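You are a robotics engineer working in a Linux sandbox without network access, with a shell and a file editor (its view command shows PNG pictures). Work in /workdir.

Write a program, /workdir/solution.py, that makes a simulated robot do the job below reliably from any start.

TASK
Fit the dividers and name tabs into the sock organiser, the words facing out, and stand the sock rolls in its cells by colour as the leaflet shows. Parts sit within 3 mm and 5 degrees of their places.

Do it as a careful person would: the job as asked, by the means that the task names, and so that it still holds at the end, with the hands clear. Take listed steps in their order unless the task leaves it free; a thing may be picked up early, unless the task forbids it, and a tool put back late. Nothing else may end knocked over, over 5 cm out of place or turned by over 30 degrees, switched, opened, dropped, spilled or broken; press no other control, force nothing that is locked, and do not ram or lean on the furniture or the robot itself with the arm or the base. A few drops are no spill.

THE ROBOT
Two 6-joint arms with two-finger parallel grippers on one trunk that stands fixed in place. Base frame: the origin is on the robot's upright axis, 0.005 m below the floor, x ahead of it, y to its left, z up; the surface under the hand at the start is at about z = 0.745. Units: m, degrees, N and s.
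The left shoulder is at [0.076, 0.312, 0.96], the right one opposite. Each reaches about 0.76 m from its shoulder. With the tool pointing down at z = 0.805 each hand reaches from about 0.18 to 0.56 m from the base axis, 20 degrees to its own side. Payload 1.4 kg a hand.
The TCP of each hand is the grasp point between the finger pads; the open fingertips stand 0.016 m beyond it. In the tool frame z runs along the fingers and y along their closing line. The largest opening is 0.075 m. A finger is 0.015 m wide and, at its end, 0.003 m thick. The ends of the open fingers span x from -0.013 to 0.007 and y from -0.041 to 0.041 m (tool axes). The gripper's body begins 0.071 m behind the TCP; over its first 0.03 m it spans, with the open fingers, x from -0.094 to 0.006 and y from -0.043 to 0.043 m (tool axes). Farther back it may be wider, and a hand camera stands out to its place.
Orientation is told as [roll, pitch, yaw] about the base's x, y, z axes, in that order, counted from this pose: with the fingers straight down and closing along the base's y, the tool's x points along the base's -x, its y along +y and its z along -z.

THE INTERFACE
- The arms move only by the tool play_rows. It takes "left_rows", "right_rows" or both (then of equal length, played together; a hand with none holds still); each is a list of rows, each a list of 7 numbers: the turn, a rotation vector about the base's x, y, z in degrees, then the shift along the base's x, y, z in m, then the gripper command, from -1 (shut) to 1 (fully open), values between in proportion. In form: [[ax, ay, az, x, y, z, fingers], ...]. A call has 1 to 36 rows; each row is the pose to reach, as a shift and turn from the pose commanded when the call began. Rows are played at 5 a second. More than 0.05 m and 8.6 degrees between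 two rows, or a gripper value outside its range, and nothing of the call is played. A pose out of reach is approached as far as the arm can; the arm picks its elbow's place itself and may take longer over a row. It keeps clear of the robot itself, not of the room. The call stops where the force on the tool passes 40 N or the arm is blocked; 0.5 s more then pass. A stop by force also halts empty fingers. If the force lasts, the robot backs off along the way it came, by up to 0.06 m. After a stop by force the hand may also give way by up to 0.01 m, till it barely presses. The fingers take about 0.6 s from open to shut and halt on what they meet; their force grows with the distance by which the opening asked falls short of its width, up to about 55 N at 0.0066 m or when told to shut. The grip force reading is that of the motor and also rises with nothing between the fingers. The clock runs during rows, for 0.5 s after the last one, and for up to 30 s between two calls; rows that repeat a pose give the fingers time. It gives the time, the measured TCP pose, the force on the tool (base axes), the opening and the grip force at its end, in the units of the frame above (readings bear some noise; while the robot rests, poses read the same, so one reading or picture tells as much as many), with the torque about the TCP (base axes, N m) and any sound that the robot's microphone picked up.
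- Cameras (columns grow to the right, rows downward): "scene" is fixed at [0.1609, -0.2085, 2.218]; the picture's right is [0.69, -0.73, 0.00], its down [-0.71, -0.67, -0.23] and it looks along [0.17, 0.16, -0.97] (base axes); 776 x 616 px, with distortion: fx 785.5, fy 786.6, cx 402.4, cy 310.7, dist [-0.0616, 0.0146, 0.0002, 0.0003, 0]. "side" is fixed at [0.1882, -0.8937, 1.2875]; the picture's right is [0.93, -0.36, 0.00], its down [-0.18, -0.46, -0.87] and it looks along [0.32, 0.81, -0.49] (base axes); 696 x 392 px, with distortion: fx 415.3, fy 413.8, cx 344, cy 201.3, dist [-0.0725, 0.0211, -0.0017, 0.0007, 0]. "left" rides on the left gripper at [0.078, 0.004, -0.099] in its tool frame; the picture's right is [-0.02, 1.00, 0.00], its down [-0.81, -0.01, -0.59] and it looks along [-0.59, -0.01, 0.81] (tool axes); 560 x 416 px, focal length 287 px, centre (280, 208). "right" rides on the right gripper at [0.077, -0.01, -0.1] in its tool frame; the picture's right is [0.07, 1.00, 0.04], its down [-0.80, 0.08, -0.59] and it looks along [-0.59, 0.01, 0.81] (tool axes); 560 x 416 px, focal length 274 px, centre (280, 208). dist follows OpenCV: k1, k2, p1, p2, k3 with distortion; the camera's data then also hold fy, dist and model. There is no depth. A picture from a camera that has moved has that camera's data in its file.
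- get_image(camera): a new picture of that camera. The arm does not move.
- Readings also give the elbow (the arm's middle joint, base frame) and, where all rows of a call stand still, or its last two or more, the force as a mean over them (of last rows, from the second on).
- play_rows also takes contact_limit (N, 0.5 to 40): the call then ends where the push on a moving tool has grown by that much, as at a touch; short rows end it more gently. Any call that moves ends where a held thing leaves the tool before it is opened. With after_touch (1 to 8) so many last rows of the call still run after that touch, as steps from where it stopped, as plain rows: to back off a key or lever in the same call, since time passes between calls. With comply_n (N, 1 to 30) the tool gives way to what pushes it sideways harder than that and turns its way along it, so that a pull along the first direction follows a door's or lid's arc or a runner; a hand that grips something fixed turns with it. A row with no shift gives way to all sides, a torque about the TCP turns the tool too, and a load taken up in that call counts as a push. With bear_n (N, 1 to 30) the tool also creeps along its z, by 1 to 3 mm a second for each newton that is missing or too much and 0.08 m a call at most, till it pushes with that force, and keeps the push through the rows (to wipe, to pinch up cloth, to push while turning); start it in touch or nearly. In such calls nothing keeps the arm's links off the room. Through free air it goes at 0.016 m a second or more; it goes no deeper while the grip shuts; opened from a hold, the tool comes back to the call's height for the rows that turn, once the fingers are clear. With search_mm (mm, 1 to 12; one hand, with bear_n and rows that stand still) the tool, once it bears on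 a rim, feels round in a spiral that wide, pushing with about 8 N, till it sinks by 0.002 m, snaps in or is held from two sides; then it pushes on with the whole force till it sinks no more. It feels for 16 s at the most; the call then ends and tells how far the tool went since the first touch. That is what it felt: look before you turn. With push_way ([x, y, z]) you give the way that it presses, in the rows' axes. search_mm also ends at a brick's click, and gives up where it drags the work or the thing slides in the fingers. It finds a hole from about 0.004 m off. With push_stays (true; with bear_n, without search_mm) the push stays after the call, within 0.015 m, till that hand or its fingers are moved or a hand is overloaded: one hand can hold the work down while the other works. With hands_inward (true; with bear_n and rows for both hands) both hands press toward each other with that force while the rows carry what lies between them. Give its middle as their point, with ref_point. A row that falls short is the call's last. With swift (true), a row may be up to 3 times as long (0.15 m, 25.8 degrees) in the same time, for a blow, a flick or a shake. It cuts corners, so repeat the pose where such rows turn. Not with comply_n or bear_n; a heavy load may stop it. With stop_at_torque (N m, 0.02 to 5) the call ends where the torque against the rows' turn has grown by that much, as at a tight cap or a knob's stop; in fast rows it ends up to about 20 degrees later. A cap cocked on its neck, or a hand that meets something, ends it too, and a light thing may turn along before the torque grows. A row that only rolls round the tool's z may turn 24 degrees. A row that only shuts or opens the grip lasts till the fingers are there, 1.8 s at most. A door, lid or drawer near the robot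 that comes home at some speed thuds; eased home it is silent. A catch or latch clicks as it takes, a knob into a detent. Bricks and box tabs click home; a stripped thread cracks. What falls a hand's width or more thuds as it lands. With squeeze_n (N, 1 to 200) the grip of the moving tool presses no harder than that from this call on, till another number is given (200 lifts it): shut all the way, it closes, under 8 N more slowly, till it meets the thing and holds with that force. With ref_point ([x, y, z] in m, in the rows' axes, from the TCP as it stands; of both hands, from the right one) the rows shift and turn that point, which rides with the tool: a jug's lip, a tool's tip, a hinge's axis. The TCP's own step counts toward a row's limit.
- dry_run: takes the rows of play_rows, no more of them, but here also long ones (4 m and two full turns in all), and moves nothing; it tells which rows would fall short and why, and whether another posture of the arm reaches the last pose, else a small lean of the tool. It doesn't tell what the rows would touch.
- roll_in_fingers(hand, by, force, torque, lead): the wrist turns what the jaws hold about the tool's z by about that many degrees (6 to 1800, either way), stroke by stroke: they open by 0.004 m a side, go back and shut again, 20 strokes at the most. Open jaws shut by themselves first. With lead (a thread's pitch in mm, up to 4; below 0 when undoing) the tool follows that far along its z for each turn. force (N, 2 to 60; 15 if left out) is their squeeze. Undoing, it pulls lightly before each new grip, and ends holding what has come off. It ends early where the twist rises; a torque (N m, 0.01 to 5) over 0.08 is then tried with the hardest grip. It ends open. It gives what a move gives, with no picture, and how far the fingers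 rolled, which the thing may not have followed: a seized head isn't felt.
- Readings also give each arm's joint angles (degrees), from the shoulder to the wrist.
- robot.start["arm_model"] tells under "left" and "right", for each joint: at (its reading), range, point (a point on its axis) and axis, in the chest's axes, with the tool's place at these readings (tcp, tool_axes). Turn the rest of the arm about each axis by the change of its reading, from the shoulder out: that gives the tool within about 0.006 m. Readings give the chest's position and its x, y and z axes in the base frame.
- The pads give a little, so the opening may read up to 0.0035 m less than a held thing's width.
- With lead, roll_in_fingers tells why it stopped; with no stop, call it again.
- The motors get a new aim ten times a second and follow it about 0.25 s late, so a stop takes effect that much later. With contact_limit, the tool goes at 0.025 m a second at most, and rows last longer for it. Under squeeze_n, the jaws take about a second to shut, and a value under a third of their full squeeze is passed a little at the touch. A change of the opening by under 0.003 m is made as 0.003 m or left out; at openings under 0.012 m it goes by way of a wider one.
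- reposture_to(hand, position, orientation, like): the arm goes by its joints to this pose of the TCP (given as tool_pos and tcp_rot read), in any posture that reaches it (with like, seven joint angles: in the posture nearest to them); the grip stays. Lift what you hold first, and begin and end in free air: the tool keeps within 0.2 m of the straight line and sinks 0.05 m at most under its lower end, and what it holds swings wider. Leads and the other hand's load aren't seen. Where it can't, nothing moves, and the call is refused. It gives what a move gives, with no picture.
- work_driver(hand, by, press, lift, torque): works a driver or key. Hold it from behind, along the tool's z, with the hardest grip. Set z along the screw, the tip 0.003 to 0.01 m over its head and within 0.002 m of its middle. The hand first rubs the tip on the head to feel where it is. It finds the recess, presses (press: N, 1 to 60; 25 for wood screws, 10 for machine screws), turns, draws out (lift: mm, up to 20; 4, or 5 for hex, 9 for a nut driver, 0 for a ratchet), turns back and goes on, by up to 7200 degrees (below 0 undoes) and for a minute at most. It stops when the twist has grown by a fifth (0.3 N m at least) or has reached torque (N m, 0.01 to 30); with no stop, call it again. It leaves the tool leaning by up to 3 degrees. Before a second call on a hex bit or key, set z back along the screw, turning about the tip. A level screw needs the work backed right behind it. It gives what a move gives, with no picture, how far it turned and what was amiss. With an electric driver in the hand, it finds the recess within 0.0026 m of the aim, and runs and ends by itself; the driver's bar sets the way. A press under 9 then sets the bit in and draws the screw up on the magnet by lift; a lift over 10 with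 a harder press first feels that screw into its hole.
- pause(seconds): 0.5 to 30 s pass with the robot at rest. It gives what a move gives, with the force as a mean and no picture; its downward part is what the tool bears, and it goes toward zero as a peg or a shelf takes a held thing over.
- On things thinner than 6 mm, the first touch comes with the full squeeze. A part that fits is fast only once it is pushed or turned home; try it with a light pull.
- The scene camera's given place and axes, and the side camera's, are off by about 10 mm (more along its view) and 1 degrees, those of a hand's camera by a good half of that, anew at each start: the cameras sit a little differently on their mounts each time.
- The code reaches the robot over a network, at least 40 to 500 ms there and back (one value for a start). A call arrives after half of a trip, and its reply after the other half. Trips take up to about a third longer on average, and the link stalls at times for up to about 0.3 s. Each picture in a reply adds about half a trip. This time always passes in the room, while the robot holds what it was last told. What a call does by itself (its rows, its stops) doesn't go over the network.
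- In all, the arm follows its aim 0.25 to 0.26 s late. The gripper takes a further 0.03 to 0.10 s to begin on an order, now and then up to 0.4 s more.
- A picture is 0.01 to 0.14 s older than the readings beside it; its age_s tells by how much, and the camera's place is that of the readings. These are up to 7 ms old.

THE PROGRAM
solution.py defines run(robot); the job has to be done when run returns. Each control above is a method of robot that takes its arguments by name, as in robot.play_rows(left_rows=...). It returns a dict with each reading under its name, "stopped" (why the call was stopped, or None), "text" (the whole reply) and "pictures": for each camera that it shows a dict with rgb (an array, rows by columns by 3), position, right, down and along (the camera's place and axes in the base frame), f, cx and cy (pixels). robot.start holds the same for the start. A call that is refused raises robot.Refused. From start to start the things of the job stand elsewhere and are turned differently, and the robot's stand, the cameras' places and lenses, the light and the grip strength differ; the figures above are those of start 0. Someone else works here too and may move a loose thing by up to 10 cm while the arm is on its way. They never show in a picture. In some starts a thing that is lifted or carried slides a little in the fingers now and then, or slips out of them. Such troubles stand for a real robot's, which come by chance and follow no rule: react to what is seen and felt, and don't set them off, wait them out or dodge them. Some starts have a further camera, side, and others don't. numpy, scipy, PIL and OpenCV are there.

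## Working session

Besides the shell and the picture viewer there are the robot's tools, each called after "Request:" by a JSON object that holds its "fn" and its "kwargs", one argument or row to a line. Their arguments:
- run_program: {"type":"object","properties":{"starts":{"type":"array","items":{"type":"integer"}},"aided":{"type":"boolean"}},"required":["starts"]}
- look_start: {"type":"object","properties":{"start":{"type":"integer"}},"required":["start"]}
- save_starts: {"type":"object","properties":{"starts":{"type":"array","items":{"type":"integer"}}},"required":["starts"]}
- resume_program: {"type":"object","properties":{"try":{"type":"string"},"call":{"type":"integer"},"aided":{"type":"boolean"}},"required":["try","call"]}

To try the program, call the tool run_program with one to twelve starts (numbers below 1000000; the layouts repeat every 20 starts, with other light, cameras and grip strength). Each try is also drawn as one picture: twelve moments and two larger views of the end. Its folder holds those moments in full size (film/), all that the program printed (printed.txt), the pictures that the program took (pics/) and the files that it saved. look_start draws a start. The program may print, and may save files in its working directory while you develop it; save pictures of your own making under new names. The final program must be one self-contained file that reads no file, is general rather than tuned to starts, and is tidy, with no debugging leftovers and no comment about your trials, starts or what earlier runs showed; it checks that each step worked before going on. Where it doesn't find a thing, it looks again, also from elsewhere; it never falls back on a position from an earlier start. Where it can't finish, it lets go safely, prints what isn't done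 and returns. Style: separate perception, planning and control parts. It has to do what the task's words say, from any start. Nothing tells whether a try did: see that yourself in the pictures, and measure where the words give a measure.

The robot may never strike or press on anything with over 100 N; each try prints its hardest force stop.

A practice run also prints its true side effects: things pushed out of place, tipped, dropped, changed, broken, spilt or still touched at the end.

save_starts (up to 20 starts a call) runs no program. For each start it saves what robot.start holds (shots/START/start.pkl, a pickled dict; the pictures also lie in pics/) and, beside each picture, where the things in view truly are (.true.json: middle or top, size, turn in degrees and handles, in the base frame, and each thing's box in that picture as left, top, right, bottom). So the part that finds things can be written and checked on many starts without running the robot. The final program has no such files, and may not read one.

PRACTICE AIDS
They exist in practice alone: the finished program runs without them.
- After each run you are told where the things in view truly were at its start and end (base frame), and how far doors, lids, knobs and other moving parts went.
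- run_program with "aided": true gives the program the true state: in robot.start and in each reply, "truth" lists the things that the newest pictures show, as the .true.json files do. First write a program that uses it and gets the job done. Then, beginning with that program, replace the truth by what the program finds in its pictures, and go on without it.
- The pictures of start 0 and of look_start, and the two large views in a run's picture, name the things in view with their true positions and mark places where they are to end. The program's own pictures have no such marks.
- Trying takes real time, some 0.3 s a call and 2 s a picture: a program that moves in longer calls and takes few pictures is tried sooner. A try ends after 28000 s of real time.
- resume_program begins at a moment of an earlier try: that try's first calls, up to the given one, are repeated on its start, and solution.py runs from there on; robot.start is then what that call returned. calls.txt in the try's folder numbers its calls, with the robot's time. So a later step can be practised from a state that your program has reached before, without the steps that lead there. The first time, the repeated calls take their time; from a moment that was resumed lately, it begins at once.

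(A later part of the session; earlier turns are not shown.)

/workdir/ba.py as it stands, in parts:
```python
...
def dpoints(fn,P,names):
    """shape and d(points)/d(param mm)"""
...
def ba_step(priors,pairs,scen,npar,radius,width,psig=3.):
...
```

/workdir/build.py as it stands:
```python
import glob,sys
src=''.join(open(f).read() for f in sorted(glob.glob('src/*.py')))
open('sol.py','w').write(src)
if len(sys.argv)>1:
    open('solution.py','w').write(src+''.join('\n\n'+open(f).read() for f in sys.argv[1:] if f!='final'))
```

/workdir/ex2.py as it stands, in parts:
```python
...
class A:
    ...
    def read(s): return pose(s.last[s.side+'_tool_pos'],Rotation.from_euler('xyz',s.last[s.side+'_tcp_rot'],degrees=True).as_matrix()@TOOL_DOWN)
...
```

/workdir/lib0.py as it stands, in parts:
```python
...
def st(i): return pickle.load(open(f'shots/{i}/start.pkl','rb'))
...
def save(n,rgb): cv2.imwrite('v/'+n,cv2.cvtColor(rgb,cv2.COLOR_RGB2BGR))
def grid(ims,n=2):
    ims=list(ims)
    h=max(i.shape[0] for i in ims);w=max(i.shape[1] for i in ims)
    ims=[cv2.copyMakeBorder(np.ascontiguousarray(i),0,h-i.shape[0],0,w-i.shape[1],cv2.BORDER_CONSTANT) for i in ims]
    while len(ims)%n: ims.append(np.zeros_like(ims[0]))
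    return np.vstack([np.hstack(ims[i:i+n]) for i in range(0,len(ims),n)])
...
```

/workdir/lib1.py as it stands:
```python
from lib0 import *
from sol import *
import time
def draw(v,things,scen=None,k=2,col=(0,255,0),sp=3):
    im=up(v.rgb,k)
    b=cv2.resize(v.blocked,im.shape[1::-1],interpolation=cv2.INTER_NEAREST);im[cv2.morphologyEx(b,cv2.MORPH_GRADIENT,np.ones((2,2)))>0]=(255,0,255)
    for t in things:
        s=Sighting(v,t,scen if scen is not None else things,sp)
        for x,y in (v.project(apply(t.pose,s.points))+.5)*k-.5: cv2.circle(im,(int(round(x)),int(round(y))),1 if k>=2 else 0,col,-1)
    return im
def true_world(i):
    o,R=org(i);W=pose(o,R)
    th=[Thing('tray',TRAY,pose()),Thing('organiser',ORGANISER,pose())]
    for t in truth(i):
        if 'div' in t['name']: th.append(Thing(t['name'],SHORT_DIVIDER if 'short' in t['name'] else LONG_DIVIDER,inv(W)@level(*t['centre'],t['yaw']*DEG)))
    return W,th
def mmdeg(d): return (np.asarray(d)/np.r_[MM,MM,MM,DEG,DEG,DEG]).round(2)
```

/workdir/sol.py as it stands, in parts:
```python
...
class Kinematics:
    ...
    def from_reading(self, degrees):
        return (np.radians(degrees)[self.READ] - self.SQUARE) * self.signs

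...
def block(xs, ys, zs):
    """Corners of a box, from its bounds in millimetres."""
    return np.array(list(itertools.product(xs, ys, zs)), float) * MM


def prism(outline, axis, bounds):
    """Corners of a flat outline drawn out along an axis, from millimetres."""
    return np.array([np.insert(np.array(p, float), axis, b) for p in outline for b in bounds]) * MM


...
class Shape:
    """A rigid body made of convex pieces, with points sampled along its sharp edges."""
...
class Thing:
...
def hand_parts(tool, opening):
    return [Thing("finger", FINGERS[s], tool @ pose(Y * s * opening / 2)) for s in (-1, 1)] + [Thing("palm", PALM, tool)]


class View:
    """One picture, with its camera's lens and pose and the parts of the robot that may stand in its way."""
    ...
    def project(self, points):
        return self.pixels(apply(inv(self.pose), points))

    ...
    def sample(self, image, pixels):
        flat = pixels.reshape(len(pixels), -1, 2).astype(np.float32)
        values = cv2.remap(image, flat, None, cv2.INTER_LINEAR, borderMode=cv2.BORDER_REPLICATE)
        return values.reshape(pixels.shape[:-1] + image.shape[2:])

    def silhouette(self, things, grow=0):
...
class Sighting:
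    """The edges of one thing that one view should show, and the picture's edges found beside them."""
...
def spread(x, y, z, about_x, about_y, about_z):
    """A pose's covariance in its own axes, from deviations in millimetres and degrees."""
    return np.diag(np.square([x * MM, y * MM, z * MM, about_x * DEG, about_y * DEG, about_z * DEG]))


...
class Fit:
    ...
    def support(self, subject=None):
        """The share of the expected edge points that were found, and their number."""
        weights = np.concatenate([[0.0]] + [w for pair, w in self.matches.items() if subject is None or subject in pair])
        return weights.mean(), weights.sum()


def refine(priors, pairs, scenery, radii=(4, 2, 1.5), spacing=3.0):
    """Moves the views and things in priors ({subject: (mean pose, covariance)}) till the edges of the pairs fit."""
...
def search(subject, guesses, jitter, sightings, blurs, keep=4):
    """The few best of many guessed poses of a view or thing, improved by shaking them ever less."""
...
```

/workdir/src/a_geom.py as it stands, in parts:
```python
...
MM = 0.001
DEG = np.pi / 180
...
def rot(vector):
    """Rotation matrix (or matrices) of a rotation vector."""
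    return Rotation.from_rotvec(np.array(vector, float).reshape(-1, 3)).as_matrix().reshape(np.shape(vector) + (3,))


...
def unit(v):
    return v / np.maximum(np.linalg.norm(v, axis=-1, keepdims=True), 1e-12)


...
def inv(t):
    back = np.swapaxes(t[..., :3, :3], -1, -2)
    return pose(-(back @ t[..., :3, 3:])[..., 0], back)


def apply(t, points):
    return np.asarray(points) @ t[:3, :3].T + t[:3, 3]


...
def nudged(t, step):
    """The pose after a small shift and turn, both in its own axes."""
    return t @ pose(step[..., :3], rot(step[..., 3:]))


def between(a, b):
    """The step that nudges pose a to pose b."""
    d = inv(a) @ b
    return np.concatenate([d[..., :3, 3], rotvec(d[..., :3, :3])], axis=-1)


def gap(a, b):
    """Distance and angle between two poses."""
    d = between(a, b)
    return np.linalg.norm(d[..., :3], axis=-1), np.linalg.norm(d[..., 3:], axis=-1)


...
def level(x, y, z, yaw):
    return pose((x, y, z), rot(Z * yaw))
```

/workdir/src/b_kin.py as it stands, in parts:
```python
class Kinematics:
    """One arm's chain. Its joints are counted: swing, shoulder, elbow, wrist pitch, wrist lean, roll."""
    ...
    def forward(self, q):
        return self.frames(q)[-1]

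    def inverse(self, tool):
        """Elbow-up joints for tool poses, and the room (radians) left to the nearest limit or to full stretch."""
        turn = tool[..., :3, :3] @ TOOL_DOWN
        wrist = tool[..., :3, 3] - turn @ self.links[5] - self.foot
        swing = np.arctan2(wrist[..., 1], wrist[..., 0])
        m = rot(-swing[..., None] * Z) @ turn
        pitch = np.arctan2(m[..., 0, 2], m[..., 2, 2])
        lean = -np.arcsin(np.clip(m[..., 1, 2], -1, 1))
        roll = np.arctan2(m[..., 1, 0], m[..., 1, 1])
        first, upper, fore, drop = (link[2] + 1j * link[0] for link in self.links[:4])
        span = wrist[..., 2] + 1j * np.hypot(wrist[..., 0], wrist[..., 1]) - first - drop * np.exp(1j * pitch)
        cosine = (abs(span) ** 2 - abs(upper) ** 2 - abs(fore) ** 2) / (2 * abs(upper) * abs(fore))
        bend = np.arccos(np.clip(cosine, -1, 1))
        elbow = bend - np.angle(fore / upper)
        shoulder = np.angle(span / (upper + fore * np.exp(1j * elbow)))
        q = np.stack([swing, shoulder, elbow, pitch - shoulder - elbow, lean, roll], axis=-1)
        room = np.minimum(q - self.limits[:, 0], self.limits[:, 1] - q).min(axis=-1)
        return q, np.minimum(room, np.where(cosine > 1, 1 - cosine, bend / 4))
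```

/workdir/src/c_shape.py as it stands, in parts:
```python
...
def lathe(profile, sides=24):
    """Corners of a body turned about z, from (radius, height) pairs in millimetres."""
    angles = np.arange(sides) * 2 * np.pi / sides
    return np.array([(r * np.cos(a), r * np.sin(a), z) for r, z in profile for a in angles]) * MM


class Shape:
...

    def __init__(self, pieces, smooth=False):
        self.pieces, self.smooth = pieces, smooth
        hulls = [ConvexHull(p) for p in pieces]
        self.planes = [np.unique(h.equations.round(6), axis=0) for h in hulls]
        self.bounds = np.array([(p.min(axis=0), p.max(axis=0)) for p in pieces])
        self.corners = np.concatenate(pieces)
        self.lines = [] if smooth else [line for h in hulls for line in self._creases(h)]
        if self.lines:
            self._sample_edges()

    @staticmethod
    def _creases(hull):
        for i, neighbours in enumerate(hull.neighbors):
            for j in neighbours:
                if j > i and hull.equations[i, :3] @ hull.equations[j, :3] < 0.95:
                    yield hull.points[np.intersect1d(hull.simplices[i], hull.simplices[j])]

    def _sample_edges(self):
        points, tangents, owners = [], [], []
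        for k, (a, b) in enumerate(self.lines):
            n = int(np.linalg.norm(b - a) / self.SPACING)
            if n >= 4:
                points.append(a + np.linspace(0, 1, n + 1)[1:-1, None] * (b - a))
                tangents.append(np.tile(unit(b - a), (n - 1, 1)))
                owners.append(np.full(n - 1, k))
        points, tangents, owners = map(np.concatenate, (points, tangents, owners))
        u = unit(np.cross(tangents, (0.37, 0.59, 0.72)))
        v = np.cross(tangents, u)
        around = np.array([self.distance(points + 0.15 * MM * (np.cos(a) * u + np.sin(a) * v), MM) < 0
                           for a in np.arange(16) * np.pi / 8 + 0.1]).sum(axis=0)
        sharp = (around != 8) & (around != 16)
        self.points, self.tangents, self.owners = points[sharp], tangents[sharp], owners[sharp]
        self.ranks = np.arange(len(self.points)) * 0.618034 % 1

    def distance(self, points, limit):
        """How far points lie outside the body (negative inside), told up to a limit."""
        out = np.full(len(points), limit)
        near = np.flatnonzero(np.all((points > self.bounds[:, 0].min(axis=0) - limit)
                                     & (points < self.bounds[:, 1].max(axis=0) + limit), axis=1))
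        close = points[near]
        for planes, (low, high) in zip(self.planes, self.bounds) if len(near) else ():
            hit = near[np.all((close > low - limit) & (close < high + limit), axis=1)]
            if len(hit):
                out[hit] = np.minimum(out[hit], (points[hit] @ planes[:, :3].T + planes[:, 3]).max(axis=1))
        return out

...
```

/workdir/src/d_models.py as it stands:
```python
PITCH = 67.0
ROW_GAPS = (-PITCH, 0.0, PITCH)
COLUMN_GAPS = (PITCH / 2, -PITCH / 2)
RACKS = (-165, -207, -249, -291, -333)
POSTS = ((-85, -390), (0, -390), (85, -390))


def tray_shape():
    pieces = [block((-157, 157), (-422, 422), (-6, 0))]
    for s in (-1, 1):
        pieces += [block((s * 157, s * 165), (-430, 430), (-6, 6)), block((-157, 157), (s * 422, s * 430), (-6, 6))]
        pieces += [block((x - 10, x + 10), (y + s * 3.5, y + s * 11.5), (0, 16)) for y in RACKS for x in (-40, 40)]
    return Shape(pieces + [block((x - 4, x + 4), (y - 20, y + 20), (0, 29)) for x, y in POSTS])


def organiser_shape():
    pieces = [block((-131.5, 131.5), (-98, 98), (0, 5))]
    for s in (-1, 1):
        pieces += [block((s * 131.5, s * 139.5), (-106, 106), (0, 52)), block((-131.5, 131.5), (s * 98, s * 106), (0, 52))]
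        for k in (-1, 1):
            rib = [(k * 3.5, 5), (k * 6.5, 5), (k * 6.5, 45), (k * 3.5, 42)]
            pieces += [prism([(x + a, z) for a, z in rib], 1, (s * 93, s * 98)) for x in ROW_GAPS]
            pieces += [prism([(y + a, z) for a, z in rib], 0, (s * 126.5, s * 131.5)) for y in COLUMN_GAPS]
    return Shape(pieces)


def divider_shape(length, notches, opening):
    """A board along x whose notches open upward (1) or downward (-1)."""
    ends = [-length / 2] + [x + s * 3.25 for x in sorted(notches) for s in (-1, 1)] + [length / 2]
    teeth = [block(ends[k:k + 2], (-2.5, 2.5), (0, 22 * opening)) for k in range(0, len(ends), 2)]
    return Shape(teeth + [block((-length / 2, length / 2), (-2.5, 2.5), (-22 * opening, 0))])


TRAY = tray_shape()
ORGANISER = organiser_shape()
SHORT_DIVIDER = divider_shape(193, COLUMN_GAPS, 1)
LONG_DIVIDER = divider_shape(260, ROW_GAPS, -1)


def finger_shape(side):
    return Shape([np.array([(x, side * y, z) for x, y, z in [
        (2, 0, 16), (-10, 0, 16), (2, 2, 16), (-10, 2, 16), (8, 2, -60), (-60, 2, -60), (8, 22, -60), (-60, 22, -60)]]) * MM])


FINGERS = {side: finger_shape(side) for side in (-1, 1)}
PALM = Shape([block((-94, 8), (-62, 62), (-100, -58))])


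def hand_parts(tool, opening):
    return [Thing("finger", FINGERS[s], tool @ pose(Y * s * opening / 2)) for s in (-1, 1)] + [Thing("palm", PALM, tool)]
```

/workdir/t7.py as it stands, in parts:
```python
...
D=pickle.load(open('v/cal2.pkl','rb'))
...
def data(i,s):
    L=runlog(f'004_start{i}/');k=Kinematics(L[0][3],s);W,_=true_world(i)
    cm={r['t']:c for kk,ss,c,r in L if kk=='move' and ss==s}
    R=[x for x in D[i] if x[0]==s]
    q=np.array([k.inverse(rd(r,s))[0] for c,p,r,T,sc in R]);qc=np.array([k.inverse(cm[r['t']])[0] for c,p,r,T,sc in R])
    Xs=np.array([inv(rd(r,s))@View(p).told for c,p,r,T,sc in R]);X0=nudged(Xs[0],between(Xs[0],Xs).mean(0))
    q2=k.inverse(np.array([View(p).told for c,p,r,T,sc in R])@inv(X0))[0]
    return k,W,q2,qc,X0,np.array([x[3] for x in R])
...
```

```bash
cd /workdir
cat > src/g_calib.py <<'E'
class Calibration:
    """Learns from located pictures where an arm's tool and camera truly are, in the tray's frame.

    Its unknowns: the robot's place, the camera's seat, and each joint's zero, sag under weight and play.
    """

    BASE, SEAT, ZERO, SAG, PLAY = (slice(6 * k, 6 * k + 6) for k in range(5))
    MASSES = (0.0, 1.5, 1.0, 0.5, 0.4, 0.7)
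    USUAL = np.r_[np.zeros(18), 0, 0.02, 0.05, 0.5, 0.5, 0, -0.13, -0.01, 0, 0, -0.04, -0.02] * DEG
    DOUBT = np.r_[np.array([15, 15, 15]) * MM, np.array([0.04, 0.04, 1.5]) * DEG,
                  np.array([4, 4, 9]) * MM, np.array([0.45, 0.45, 0.45]) * DEG,
                  np.array([0.8, 0.8, 1.2, 1.7, 0.8, 1.5, 0.01, 0.06, 0.15, 0.3, 0.4, 0.01]) * DEG,
                  np.array([0.05, 0.02, 0.02, 0.03, 0.04, 0.03]) * DEG]
    SCATTER = spread(0.3, 0.3, 0.3, 0.07, 0.07, 0.07)

    def __init__(self, kinematics, base, seat):
        self.kinematics, self.first_base, self.first_seat = kinematics, base, seat
        self.values, self.covariance = self.USUAL.copy(), np.diag(self.DOUBT ** 2)
        self.pictures, self.seats = [], []

    @property
    def base(self):
        return nudged(self.first_base, self.values[self.BASE])

    @property
    def seat(self):
        """The camera's pose in the tool's frame."""
        return nudged(self.first_seat, self.values[self.SEAT])

    def _loads(self, q):
        frames = self.kinematics.frames(q)
        middles = [(a[..., :3, 3] + b[..., :3, 3]) / 2 for a, b in zip(frames, frames[1:])]
        middles[5] = frames[5][..., :3, 3] - 0.08 * frames[5][..., :3, 2]
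        loads = []
        for j, axis in enumerate(Kinematics.AXES):
            lever = sum(m * (c - frames[j][..., :3, 3]) for m, c in zip(self.MASSES[j:], middles[j:]))
            loads.append((np.cross(lever, -9.81 * Z) * (frames[j][..., :3, :3] @ axis)).sum(axis=-1))
        return np.stack(loads, axis=-1)

    def _tool(self, values, q, play):
        true = q + values[..., self.ZERO] + values[..., self.SAG] * self._loads(q) + values[..., self.PLAY] * play
        return nudged(self.first_base, values[..., self.BASE]) @ self.kinematics.forward(true)

    def _cameras(self, q, play):
        """The camera's poses at readings q, and their change with each unknown."""
        values = (self.values + np.vstack([0 * self.DOUBT, np.diag(self.DOUBT) * 0.01]))[:, None]
        cameras = self._tool(values, q, play) @ nudged(self.first_seat, values[..., self.SEAT])
        return cameras[0], np.moveaxis(between(cameras[0], cameras[1:]), 0, -1) / (self.DOUBT * 0.01)

    def tool(self, q, play=0.0):
        return self._tool(self.values, q, play)

    def camera(self, q, play):
        """The camera's expected pose and its covariance."""
        (camera,), (change,) = self._cameras(q[None], play)
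        return camera, change @ self.covariance @ change.T + self.SCATTER

    def joints(self, tools):
        """The readings at which the tool truly has these poses, and the room left to the arm's limits."""
        true, room = self.kinematics.inverse(inv(self.base) @ tools)
        q = true - self.values[self.ZERO] - self.values[self.SAG] * self._loads(true)
        return q, np.where(room < -0.0001 - 3 * DEG * (self.kinematics.stretch(true) > 0), room, self.kinematics.room(q))

    def learn_picture(self, q, play, camera, covariance):
        self.pictures.append((q, play, camera, np.linalg.inv(covariance + self.SCATTER)))
        self._solve()

    def learn_seat(self, seat, covariance):
        self.seats.append((between(self.first_seat, seat), np.linalg.inv(covariance)))
        self._solve()

    def _solve(self):
        for turn in range(3):
            normal = np.diag(self.DOUBT ** -2.0)
            slope = normal @ (self.USUAL - self.values)
            for step, weight in self.seats:
                normal[self.SEAT, self.SEAT] += weight
                slope[self.SEAT] += weight @ (step - self.values[self.SEAT])
            if self.pictures:
                q, play, seen, weights = map(np.array, zip(*self.pictures))
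                cameras, changes = self._cameras(q, play)
                misses = between(cameras, seen)
                if turn:
                    weights = weights / (1 + np.einsum("ni,nij,nj->n", misses, weights, misses) / 25)[:, None, None]
                weighted = np.swapaxes(changes, 1, 2) @ weights
                normal += (weighted @ changes).sum(axis=0)
                slope += np.einsum("nij,nj->i", weighted, misses)
            self.covariance = np.linalg.inv(normal)
            self.values = self.values + self.covariance @ slope


E
python3 - <<'E'
s=open('src/b_kin.py').read()
s=s[:s.index("        room = np.minimum(q - self")]+'''        return q, cosine < 1

    def room(self, q):
        """The angle left to the nearest joint limit, or (counted at a third) to full stretch."""
        to_limit = np.minimum(q - self.limits[:, 0], self.limits[:, 1] - q).min(axis=-1)
        return np.minimum(to_limit, (q[..., 2] + np.arctan2(self.links[2, 0], self.links[2, 2])) / 3)


'''
s=s.replace("Elbow-up joints for tool poses, and the room (radians) left to the nearest limit or to full stretch.","Elbow-up joints for tool poses, and whether the arm is long enough.")
open('src/b_kin.py','w').write(s)
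s=open('src/g_calib.py').read()
s=s.replace("true, room = self.kin","true, reached = self.kin").replace("np.where(room < -0.0001 - 3 * DEG * (self.kinematics.stretch(true) > 0), room, self.kinematics.room(q))","np.where(reached, self.kinematics.room(q), -1.0)")
open('src/g_calib.py','w').write(s)
s=open('src/d_models.py').read()
s='''PITCH = 67.0
ROW_GAPS = (-PITCH, 0.0, PITCH)
COLUMN_GAPS = (-PITCH / 2, PITCH / 2)
RACKS = (-165, -207, -249, -291, -333)
POSTS = ((-85, -390), (0, -390), (85, -390))


def tray_shape():
    pieces = [block((-158.6, 158.6), (-423.6, 423.6), (-6, 0))]
    for s in (-1, 1):
        pieces += [block((s * 158.6, s * 165), (-430, 430), (-6, 5)), block((-158.6, 158.6), (s * 423.6, s * 430), (-6, 5))]
        pieces += [block((x - 10, x + 10), (y + s * 3.7, y + s * 11.7), (0, 16)) for y in RACKS for x in (-40, 40)]
    return Shape(pieces + [block((x - 3.9, x + 3.9), (y - 20, y + 20), (0, 26)) for x, y in POSTS])


def organiser_shape():
    pieces = [block((-131.5, 131.5), (-98, 98), (0, 8))]
    for s in (-1, 1):
        pieces += [block((s * 131.5, s * 139.5), (-106, 106), (0, 52)), block((-131.5, 131.5), (s * 98, s * 106), (0, 52))]
        for k in (-1, 1):
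            rib = [(k * 3, 8), (k * 7, 8), (k * 7, 51), (k * 5.7, 51), (k * 3, 45)]
            pieces += [prism([(x + a, z) for a, z in rib], 1, (s * 93.2, s * 98)) for x in ROW_GAPS]
            pieces += [prism([(y + a, z) for a, z in rib], 0, (s * 126.7, s * 131.5)) for y in COLUMN_GAPS]
    return Shape(pieces)


def divider_shape(length, notches, opening):
    """A board along x whose notches open upward (1) or downward (-1)."""
    def panel(a, b, way):
        outline = [(a, 0), (b, 0), (b, 19.5), (b - 2.5, 22), (a + 2.5, 22), (a, 19.5)]
        return prism([(x, z * way) for x, z in outline], 1, (-2.5, 2.5))

    ends = [-length / 2] + [x + s * 3 for x in notches for s in (-1, 1)] + [length / 2]
    return Shape([panel(ends[0], ends[-1], -opening)] + [panel(a, b, opening) for a, b in zip(ends[::2], ends[1::2])])


'''+s[s.index("TRAY = "):]
open('src/d_models.py','w').write(s)
E
python3 build.py; cat > t8.py <<'E'
from ba import *
from t7 import data,D
ims=[];out={}
for i in D:
    for s in('left','right'):
        k,W,q,qc,X0,T=data(i,s);c=Calibration(k,inv(W),X0);errs=[]
        for j in range(len(q)):
            pl=np.tanh((qc[j]-q[j])/(.1*DEG));cam,cov=c.camera(q[j],pl)
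            errs.append(gap(cam@inv(X0),T[j]@inv(X0))[0]/MM);c.learn_picture(q[j],pl,T[j],spread(.2,.2,.2,.05,.05,.05))
        print(i,s,np.round(errs,1),mmdeg(np.sqrt(np.diag(c.covariance))[c.SEAT]))
        out[i,s]=(c.seat,c.covariance[c.SEAT,c.SEAT])
        _,p,r,_,_=[x for x in D[i] if x[0]==s][1];v=View(p);v.pose=c.seat;sg=-np.sign(c.seat[1,3])
        Zz,Xx=np.meshgrid(np.arange(-80,25,.3),np.arange(-60,20,.3),indexing='ij')
        im=v.sample(v.rgb,v.project(np.stack([Xx,0*Xx+sg*r[s+'_width']*500,Zz],-1)*MM))
        im=np.clip((im/255.)**.6*255,0,255).astype(np.uint8)
        im[(abs((Zz+5)%10-5)<.15)|(abs((Xx+5)%10-5)<.15)]=(255,0,0);im[(abs(Zz)<.15)|(abs(Xx)<.15)]=(0,255,0);ims.append(im)
save('a.png',grid(ims,4));pickle.dump(out,open('v/seats.pkl','wb'))
E
python3 t8.py
```

```text
1 left [ 3.7 14.   4.6  1.6  3.3  2.   1.   0.5  1.4  2.3  2.2  1.1  0.7  0.8  1.   0.1  1.8  1.6  1.2  0.9  0.8  2. ] [1.   0.25 0.32 0.03 0.26 0.33]
1 right [15.7  3.8  2.9  3.   1.6  0.8  1.7  0.6  1.1  3.1  0.9  1.7  1.7  1.3  0.4  0.6  1.1  2.7  1.4  0.4  0.8  1.8] [0.84 0.18 0.3  0.03 0.24 0.34]
4 left [ 3.6 13.8  4.6  2.1  1.9  2.4  1.5  1.1  0.4  0.9  0.8  1.3  1.1  0.5  1.5  0.6  1.1  0.5  1.5  0.7  0.5  0.6] [0.92 0.27 0.31 0.04 0.25 0.34]
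4 right [ 9.6 12.3  4.2  3.   5.9  4.1  0.7  1.3  0.4  1.6  2.9  1.4  0.8  2.4  0.6  1.7  2.6  1.7  0.9  0.7  0.5  0.9] [0.96 0.28 0.35 0.03 0.25 0.33]
7 left [11.5  9.6  4.8  3.   0.6  1.4  0.7  0.6  1.   0.7  2.6  1.2  0.7  1.7  0.8  2.   0.4  0.9  1.2  0.9  1.5  0.5] [0.92 0.25 0.27 0.03 0.24 0.35]
7 right [16.7 13.4  1.9  2.7  1.6  1.2  1.6  2.8  1.6  0.8  2.7  0.5  1.2  0.8  0.4  0.9  1.   1.3  0.5  0.8  1.8  0.7] [1.   0.24 0.23 0.03 0.27 0.32]
11 left [10.3 20.6  1.6  1.1  2.5  2.3  2.4  0.4  0.4  1.1  2.   0.6  2.   1.6  1.1  0.4  1.   1.4  0.2  0.8  1.1  0.6] [1.01 0.29 0.28 0.05 0.27 0.32]
11 right [16.   7.9  5.2  3.6  2.2  1.6  3.1  1.4  2.   0.5  3.   1.2  0.7  1.3  0.9  2.   0.4  2.3  1.7  0.4  1.3  0.6] [0.91 0.24 0.28 0.03 0.23 0.35]
```

View /workdir/v/a.png

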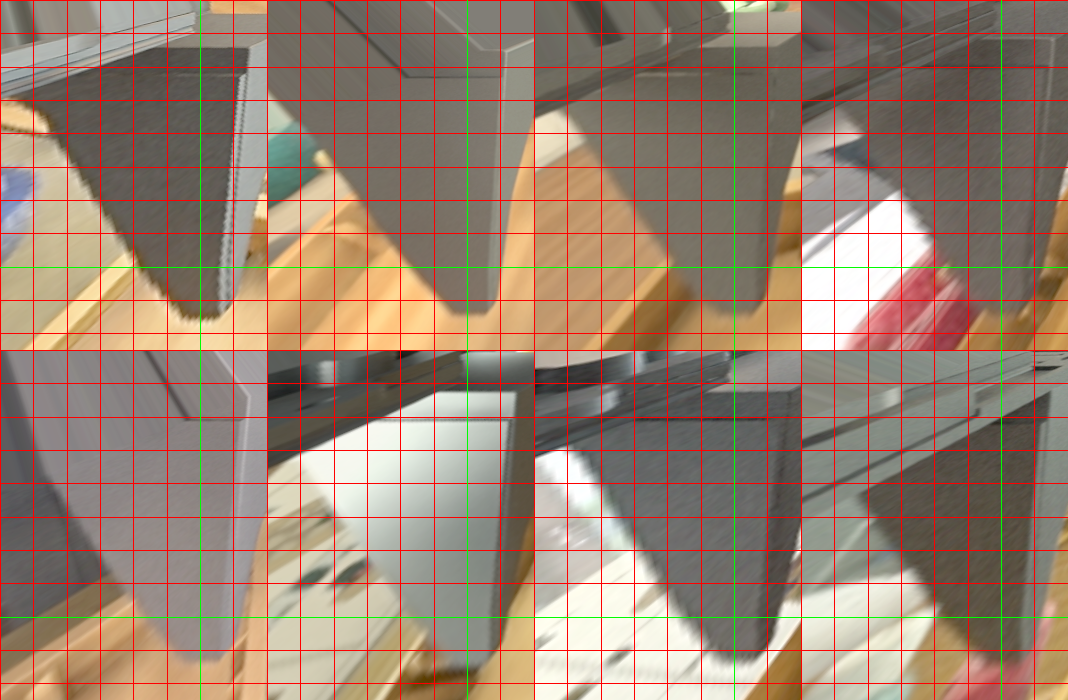

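```bash
cd /workdir; cat > t9.py <<'E'
from ba import *
from t7 import D
S=pickle.load(open('v/seats.pkl','rb'))
P={'tz':15,'bz':-66}
ZS=[None,9,-8,-30,None]
for k,(xf,xb,yi,yo) in enumerate([(4,-5,0,2),(7,-10,0.1,3),(9,-21,.5,6),(11,-35,1,13),(14,-60,2,26)]):
    P.update({f'xf{k}':xf,f'xb{k}':xb,f'yo{k}':yo,f'xo{k}':xf})
P.update(y0=0.3,yz=1.,yx=0.)
def fing(P,s):
    L=[]
    for k,z in enumerate([P['tz'],9,-8,-30,P['bz']]):
        yi=lambda x:P['y0']-P['yz']*z/40+P['yx']*x/40
        L.append([(P[f'xf{k}'],s*yi(P[f'xf{k}']),z),(P[f'xb{k}'],s*yi(P[f'xb{k}']),z),(P[f'xo{k}'],s*P[f'yo{k}'],z),(P[f'xb{k}'],s*P[f'yo{k}'],z)])
    return [np.array(a+b)*MM for a,b in zip(L,L[1:])]
class V2(View):
    pose=property(lambda s:s.owner.pose,lambda s,v:None)
priors={};pairs=[];scen={};fs=[];VV=[]
for (i,s),(seat,cov) in S.items():
    o=Thing('cam',None,seat);priors[o]=(seat,cov/30)
    for c,p,r,_,_ in [x for x in D[i] if x[0]==s][:12]:
        v=V2(p);v.owner=o;h=hand_parts(pose(),r[c+'_width'])[:2];h[0].s=-1;h[1].s=1;fs+=h;scen[v]=h;pairs+=[(v,t) for t in h];VV.append(v)
        v.blocked=v.silhouette([Thing('p',Shape([block((-94,14),(-70,70),(-100,-62))]),pose())])
names=list(P)
for rad,w in[(7,4),(6,3),(5,3),(5,2.5),(4,2),(4,1.5),(3,1.5),(3,1),(2,1),(2,1),(2,.8),(2,.8),(2,.8)]:
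    sh={s:dpoints(lambda P:fing(P,s),P,names) for s in(-1,1)}
    for s in sh.values(): s.ranks[(abs(s.tangents[:,2])<.1)&(s.points[:,2]<12*MM)]=99
    for t in fs: t.shape=sh[t.s]
    d,sg,sup,rms=ba_step(priors,pairs,scen,len(names),rad,w,.3)
    for n,x in zip(names,d): P[n]+=x
print(sup,rms)
print({n:(round(float(P[n]),2)) for n,s in zip(names,sg)})
for o,(m,c) in priors.items(): print(mmdeg(between(pose(),m@inv(o.pose))))
save('a.png',grid([draw(VV[k],scen[VV[k]],k=2)[260:,130:930] for k in(1,14,63,76)]))
E
time python3 t9.py
```

```text
0.35494311876945334 0.43645399864312295
{'tz': 12.72, 'bz': -66.26, 'xf0': 5.77, 'xb0': -3.23, 'yo0': 1.59, 'xo0': 7.06, 'xf1': 6.92, 'xb1': -9.04, 'yo1': 2.25, 'xo1': 8.15, 'xf2': 6.5, 'xb2': -25.44, 'yo2': 5.44, 'xo2': 6.98, 'xf3': 9.5, 'xb3': -43.65, 'yo3': 11.82, 'xo3': 9.18, 'xf4': 12.57, 'xb4': -60.13, 'yo4': 24.83, 'xo4': 15.96, 'y0': -0.07, 'yz': 1.44, 'yx': -0.5}
[ 0.01  0.49  0.18 -0.    0.    0.56]
[-0.04 -0.15  0.09 -0.   -0.   -0.19]
[-0.01  0.18  0.01 -0.   -0.    0.18]
[-0.01  0.01 -0.14 -0.   -0.   -0.01]
[-0.01  0.02 -0.11  0.   -0.    0.06]
[-0.    0.03 -0.08 -0.   -0.    0.01]
[ 0.   -0.14 -0.05  0.    0.   -0.1 ]
[-0.01 -0.04  0.02 -0.    0.   -0.13]
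real	0m4.115s
user	0m4.061s
sys	0m0.260s
```

View /workdir/v/a.png

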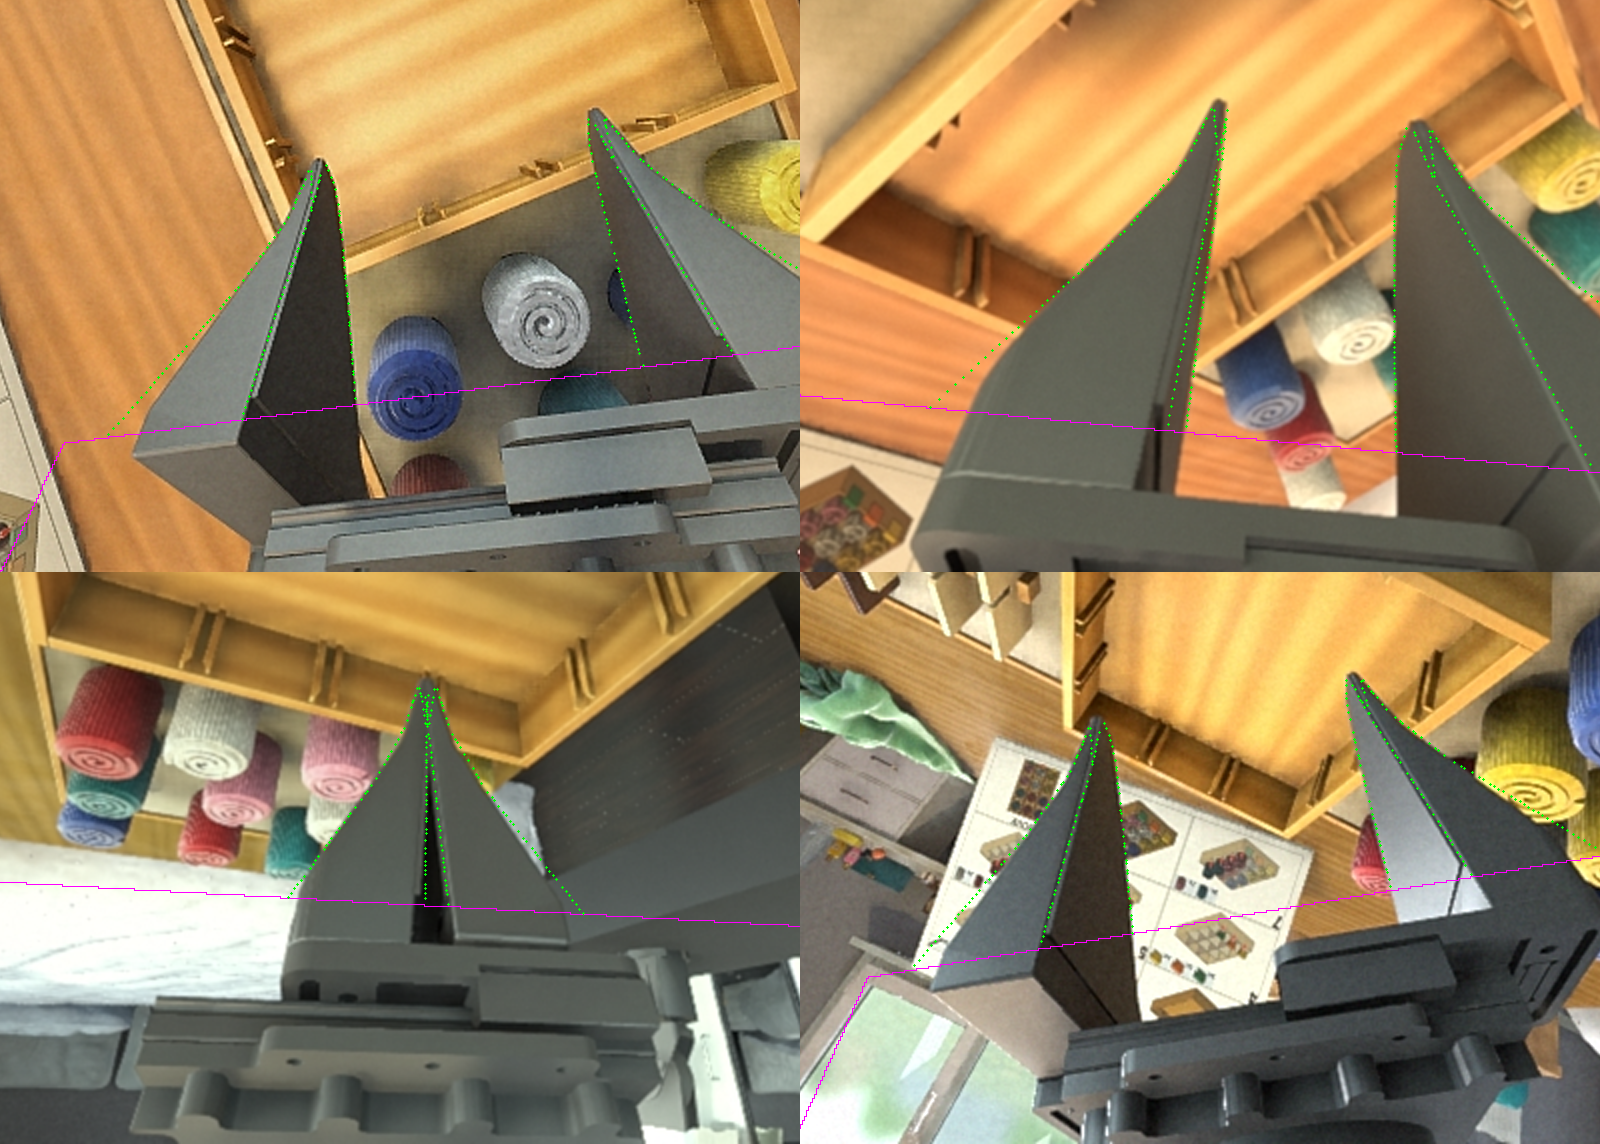

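```bash
cd /workdir; python3 - <<'E'
s=open('t9.py').read()
a=s.index("P={'tz'");b=s.index("class V2")
s=s[:a]+'''P={'tz':15}
ZS=[None,11,0,-10,-25,-42]
for k,(xf,xb,yo) in enumerate([(4,-4.5,1.3),(6.5,-8,1.8),(7,-17,3.5),(8,-25,5.8),(9,-37,10),(11,-50,15)]):
    P.update({f'xb{k}':xb,f'yo{k}':yo,f'xo{k}':xf})
P.update(y0=0.1,yz=1.4)
def fing(P,s):
    L=[]
    for k,z in enumerate([P['tz']]+ZS[1:]):
        yi=P['y0']-P['yz']*z/40
        L.append([(P[f'xo{k}'],s*yi,z),(P[f'xb{k}'],s*yi,z),(P[f'xo{k}'],s*P[f'yo{k}'],z),(P[f'xb{k}'],s*P[f'yo{k}'],z)])
    return [np.array(a+b)*MM for a,b in zip(L,L[1:])]
'''+s[b:]
s=s.replace("for s in sh.values(): s.ranks[(abs(s.tangents[:,2])<.1)&(s.points[:,2]<12*MM)]=99","""for g,s in sh.items():
        q=s.points/MM;inner=g*q[:,1]<P['y0']-P['yz']*q[:,2]/40+.1;front=q[:,0]>0
        s.ranks[(q[:,2]<P['tz']-.1)&((abs(s.tangents[:,2])<.1)|(inner==front))]=99""").replace("S=pickle","Shape.SPACING=.25*MM;S=pickle").replace("cov/30","cov/10").replace("(-100,-62)","(-100,-66)")
s=s.replace("save('a.png',grid([draw(VV[k],scen[VV[k]],k=2)[260:,130:930] for k in(1,14,63,76)]))","save('a.png',grid([draw(VV[k],scen[VV[k]],k=2)[300:640,130:930] for k in(1,14,63,76)]))")
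open('t9.py','w').write(s)
E
python3 t9.py
```

```text
0.5668059075519927 0.35690238653392264
{'tz': 13.49, 'xb0': -3.89, 'yo0': 1.6, 'xo0': 6.64, 'xb1': -6.87, 'yo1': 1.97, 'xo1': 7.61, 'xb2': -18.78, 'yo2': 4.29, 'xo2': 7.39, 'xb3': -26.71, 'yo3': 6.01, 'xo3': 6.98, 'xb4': -38.97, 'yo4': 10.76, 'xo4': 7.87, 'xb5': -52.6, 'yo5': 18.11, 'xo5': 7.78, 'y0': 0.21, 'yz': 1.55}
[ 0.14  0.3   0.45 -0.01  0.02  0.26]
[-0.09  0.06  0.02 -0.   -0.01  0.2 ]
[-0.03 -0.05  0.12 -0.01 -0.   -0.3 ]
[-0.03  0.06 -0.26 -0.   -0.    0.07]
[-0.18 -0.1  -0.74 -0.   -0.01 -0.12]
[ 0.04  0.11 -0.15 -0.    0.    0.15]
[ 0.07 -0.26  0.17  0.01  0.01 -0.17]
[ 0.02 -0.18  0.24 -0.01  0.01 -0.53]
```

View /workdir/v/a.png

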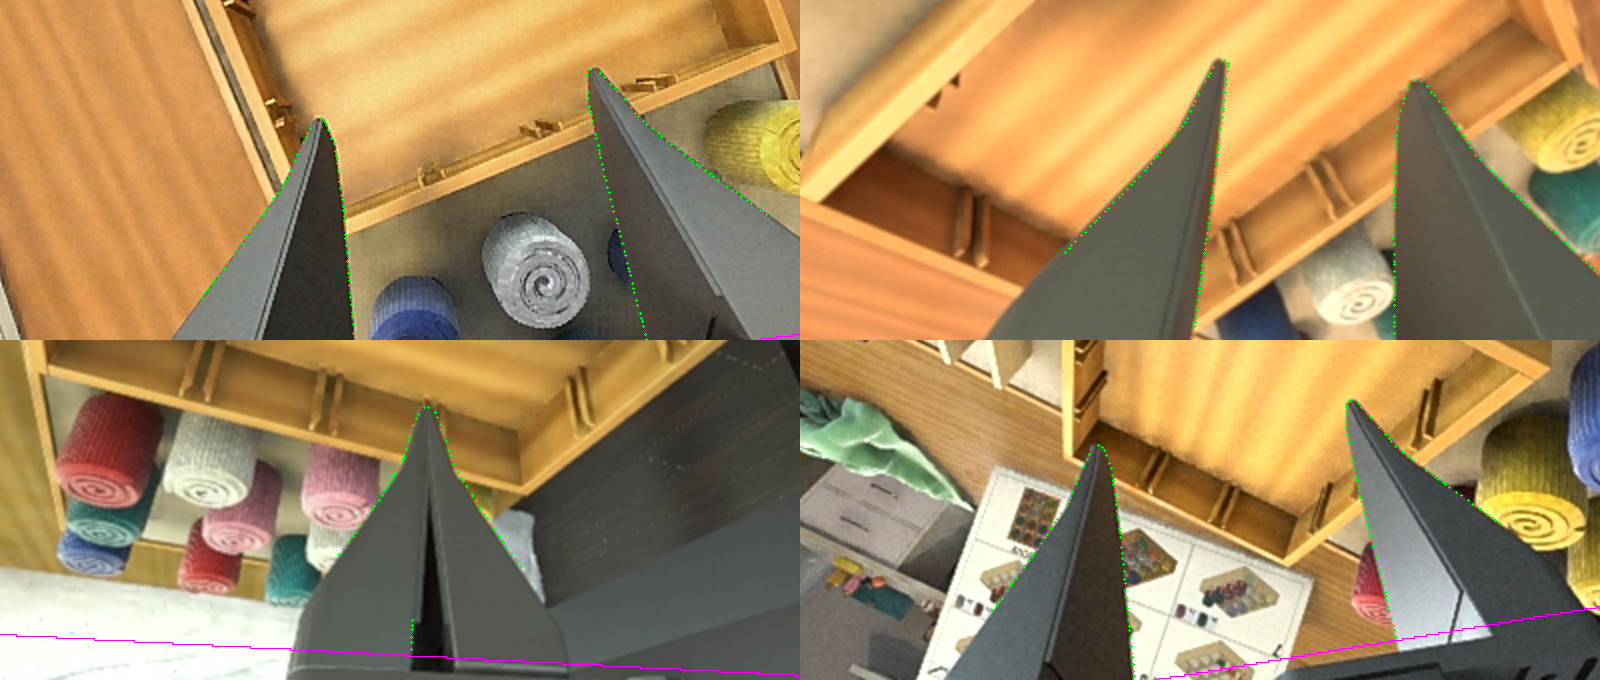

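```bash
cd /workdir; python3 - <<'E'
s=open('src/c_shape.py').read()
s=s.replace("""    def __init__(self, pieces, smooth=False):""","""    def __init__(self, pieces, lines=None, smooth=False):""")
s=s.replace("""        self.lines = [] if smooth else [line for h in hulls for line in self._creases(h)]
        if self.lines:
            self._sample_edges()
""","""        self.faces = np.concatenate([h.points[h.simplices] for h in hulls])
        if not smooth:
            self._sample_edges(lines or [line for h in hulls for line in self._creases(h)])
""")
a=s.index("    def _sample_edges");b=s.index("        u = unit(np.cross")
s=s[:a]+'''    def _sample_edges(self, lines):
        points, tangents, owners = [], [], []
        for k, (a, b) in enumerate(lines):
            n = round(np.linalg.norm(b - a) / self.SPACING)
            if n >= 2:
                points.append(a + (np.arange(n)[:, None] + 0.5) / n * (b - a))
                tangents.append(np.tile(unit(b - a), (n, 1)))
                owners.append(np.full(n, k))
        points, tangents, owners = map(np.concatenate, (points, tangents, owners))
'''+s[b:]
s=s.replace('''    def distance(self, points, limit):''','''    def skin(self, spacing):
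        """Points that cover the surface."""
        points = []
        for a, b, c in self.faces:
            n = int(max(np.linalg.norm([b - a, c - b, a - c], axis=1)) / spacing * 2) + 2
            i, j = np.triu_indices(n)
            points.append(a + (i[:, None] * (c - b) + j[:, None] * (b - a)) / (n - 1))
        points = np.concatenate([self.corners] + ([] if self.smooth else [self.points]) + points)
        first = np.unique(np.floor(points / spacing), axis=0, return_index=True)[1]
        return np.unique(np.concatenate([self.corners, points[first]]), axis=0)

    def distance(self, points, limit):''')
open('src/c_shape.py','w').write(s)
s=open('src/d_models.py').read()
s=s[:s.index("def finger_shape")]+'''def finger_shape(side):
    """A finger in the tool's axes with its pad at y = 0; only the lines of its outline are looked for."""
    sections = [(13.5, -3.9, 6.7, 1.6), (11, -6.9, 7.6, 2.0), (0, -18.8, 7.4, 4.3), (-10, -26.7, 7.0, 6.0),
                (-25, -39.0, 7.9, 10.8), (-42, -52.6, 7.8, 18.1), (-70, -80, 14, 26)]
    rings = np.array([[(x, side * y, z) for x in (back, front) for y in (0.2 - z * 0.039, thick)]
                      for z, back, front, thick in sections]) * MM
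    lines = [rings[k:k + 2, corner] for k in range(5) for corner in (0, 3)] + [rings[0, [0, 2]], rings[0, [2, 3]]]
    return Shape([rings[k:k + 2].reshape(-1, 3) for k in range(6)], lines)


FINGERS = {side: finger_shape(side) for side in (-1, 1)}
PALM = Shape([block((-94, 14), (-48, 48), (-101, -66)), lathe([(31, -101), (31, -205)], 12) - 44 * MM * X])
LENS = Shape([block((-13, 13), (-13, 13), (-24, 2))])


def hand_parts(tool, opening):
    return [Thing("finger", FINGERS[s], tool @ pose(Y * s * opening / 2)) for s in (-1, 1)] + [Thing("palm", PALM, tool)]


def arm_parts(frames, camera):
    """Rough bodies of an arm's links and of its camera, from the frames of its joints."""
    def limb(a, b, radius):
        ball = unit(np.array([p for p in itertools.product((-1, 0, 1), repeat=3) if any(p)])) * radius
        return np.concatenate([a + ball, b + ball])

    at = [f[:3, 3] for f in frames]
    limbs = [limb(at[0] - 0.05 * Z, at[1], 0.05), limb(at[1], at[2], 0.05), limb(at[2], apply(frames[2], (0.06, 0, 0.06)), 0.05),
             limb(apply(frames[2], (0.06, 0, 0.06)), at[3], 0.042), limb(at[3], apply(frames[3], (0.07, 0, -0.074)), 0.048),
             limb(apply(frames[6], (-0.03, 0, -0.13)), camera[:3, 3], 0.007)]
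    return [Thing("arm", Shape(limbs, smooth=True), pose()), Thing("camera", LENS, camera)]


'''
open('src/d_models.py','w').write(s)
E
cat > src/f_find.py <<'E'
def locate_scene_camera(view, tray, organiser):
    """Finds the tray in a fixed camera's picture and sets that camera's pose in the tray's frame."""
    told = view.told
    usual = level(0.45, 0.02, 0.745, 0)
    view.pose = inv(usual) @ told
    things = [tray, organiser]
    sightings = [Sighting(view, thing, things, 4) for thing in things]
    grid = np.array(list(itertools.product(np.arange(-0.16, 0.16, 0.008), np.arange(-0.2, 0.2, 0.008), np.arange(-15, 16, 1.5) * DEG)))
    places = usual @ pose(np.c_[grid[:, :2], np.zeros(len(grid))], rot(grid[:, 2:] * Z))
    whole = Thing("tray", Shape(TRAY.pieces + ORGANISER.pieces), usual)
    view.pose = told
    results = []
    for place in search(whole, places, spread(3, 3, 8, 0.1, 0.1, 0.5), [Sighting(view, whole, [], 4)], (4, 2.5, 1.5)):
        view.pose = mean = inv(place) @ told
        fit = refine({view: (mean, spread(25, 25, 25, 1, 1, 1))}, [(view, thing) for thing in things], things, (4, 2.5, 1.5, 1), 2)
        results.append((fit.support()[0], view.pose))
    support, view.pose = max(results, key=lambda r: r[0])
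    return support


E
python3 build.py; cat > t10.py <<'E'
from lib1 import *
for i in range(20):
    d=st(i);W,th=true_world(i);v=View(d['pictures']['scene']);t0=time.time()
    parts=[]
    for s in('left','right'):
        k=Kinematics(d,s);F=k.frames(k.from_reading(d[s+'_joint angles']));parts+=hand_parts(F[-1],.075)+arm_parts(F,View(d['pictures'][s]).told)
    v.blocked=v.silhouette(parts,14)
    sup=locate_scene_camera(v,*th[:2]);We=v.told@inv(v.pose)
    print(i,round(sup,2),mmdeg(between(W,We)),round(time.time()-t0,1),round(v.grain,1))
    if i in(1,5): globals()['im%d'%i]=draw(v,th,k=1)
save('a.png',grid([im1,im5]))
E
python3 t10.py
```

```text
0 0.64 [-6.07  7.38 12.66  0.05 -0.04  0.55] 2.3 1.8
1 0.66 [ 9.56 27.77 11.52  0.94 -0.42 -0.44] 2.1 2.0
2 0.64 [12.12 13.31 -8.27  0.05 -0.59 -0.56] 2.1 1.2
3 0.62 [-24.58  -2.06  -0.53   0.5    1.04   0.7 ] 2.2 1.8
4 0.58 [15.92  2.21  0.89 -0.06 -0.38 -0.24] 2.1 1.7
5 0.62 [ 14.33 -13.3   -9.89  -0.9    0.04   0.31] 2.0 1.8
6 0.56 [-12.92   3.79   5.49  -0.41   0.53  -0.77] 2.1 2.5
7 0.62 [ 3.03 -7.3  -3.83 -0.19 -0.12 -0.36] 2.1 2.0
8 0.65 [ 6.56  9.91  9.53  0.38 -0.23  0.71] 2.1 1.3
9 0.62 [-28.48  -2.01 -15.02  -0.05   0.96  -0.17] 1.9 2.8
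10 0.66 [24.55  3.13  2.53  0.21 -0.72 -0.02] 1.8 2.8
11 0.64 [ 7.99  4.65 11.97  0.51  0.08  0.19] 2.1 1.2
12 0.64 [  4.24 -23.81   5.91  -0.17  -0.58   0.52] 1.9 2.1
13 0.6 [ -6.25 -13.67  -7.14  -0.46   0.42   0.75] 2.0 2.3
14 0.62 [23.16 28.02  1.15  1.41 -1.1  -0.8 ] 1.9 2.0
15 0.59 [-12.77 -12.53  -8.55  -0.69   0.2    0.11] 2.0 2.4
16 0.58 [-17.98   3.7   14.73  -0.02   0.97  -0.74] 2.1 2.3
17 0.6 [-13.67 -11.6   -4.06  -0.28   1.05   0.25] 2.1 2.2
18 0.58 [  0.15 -11.21  13.83  -0.71  -0.75  -0.36] 2.2 2.0
19 0.64 [-32.37  18.66 -13.63   0.81   0.59  -1.32] 2.1 2.0
```

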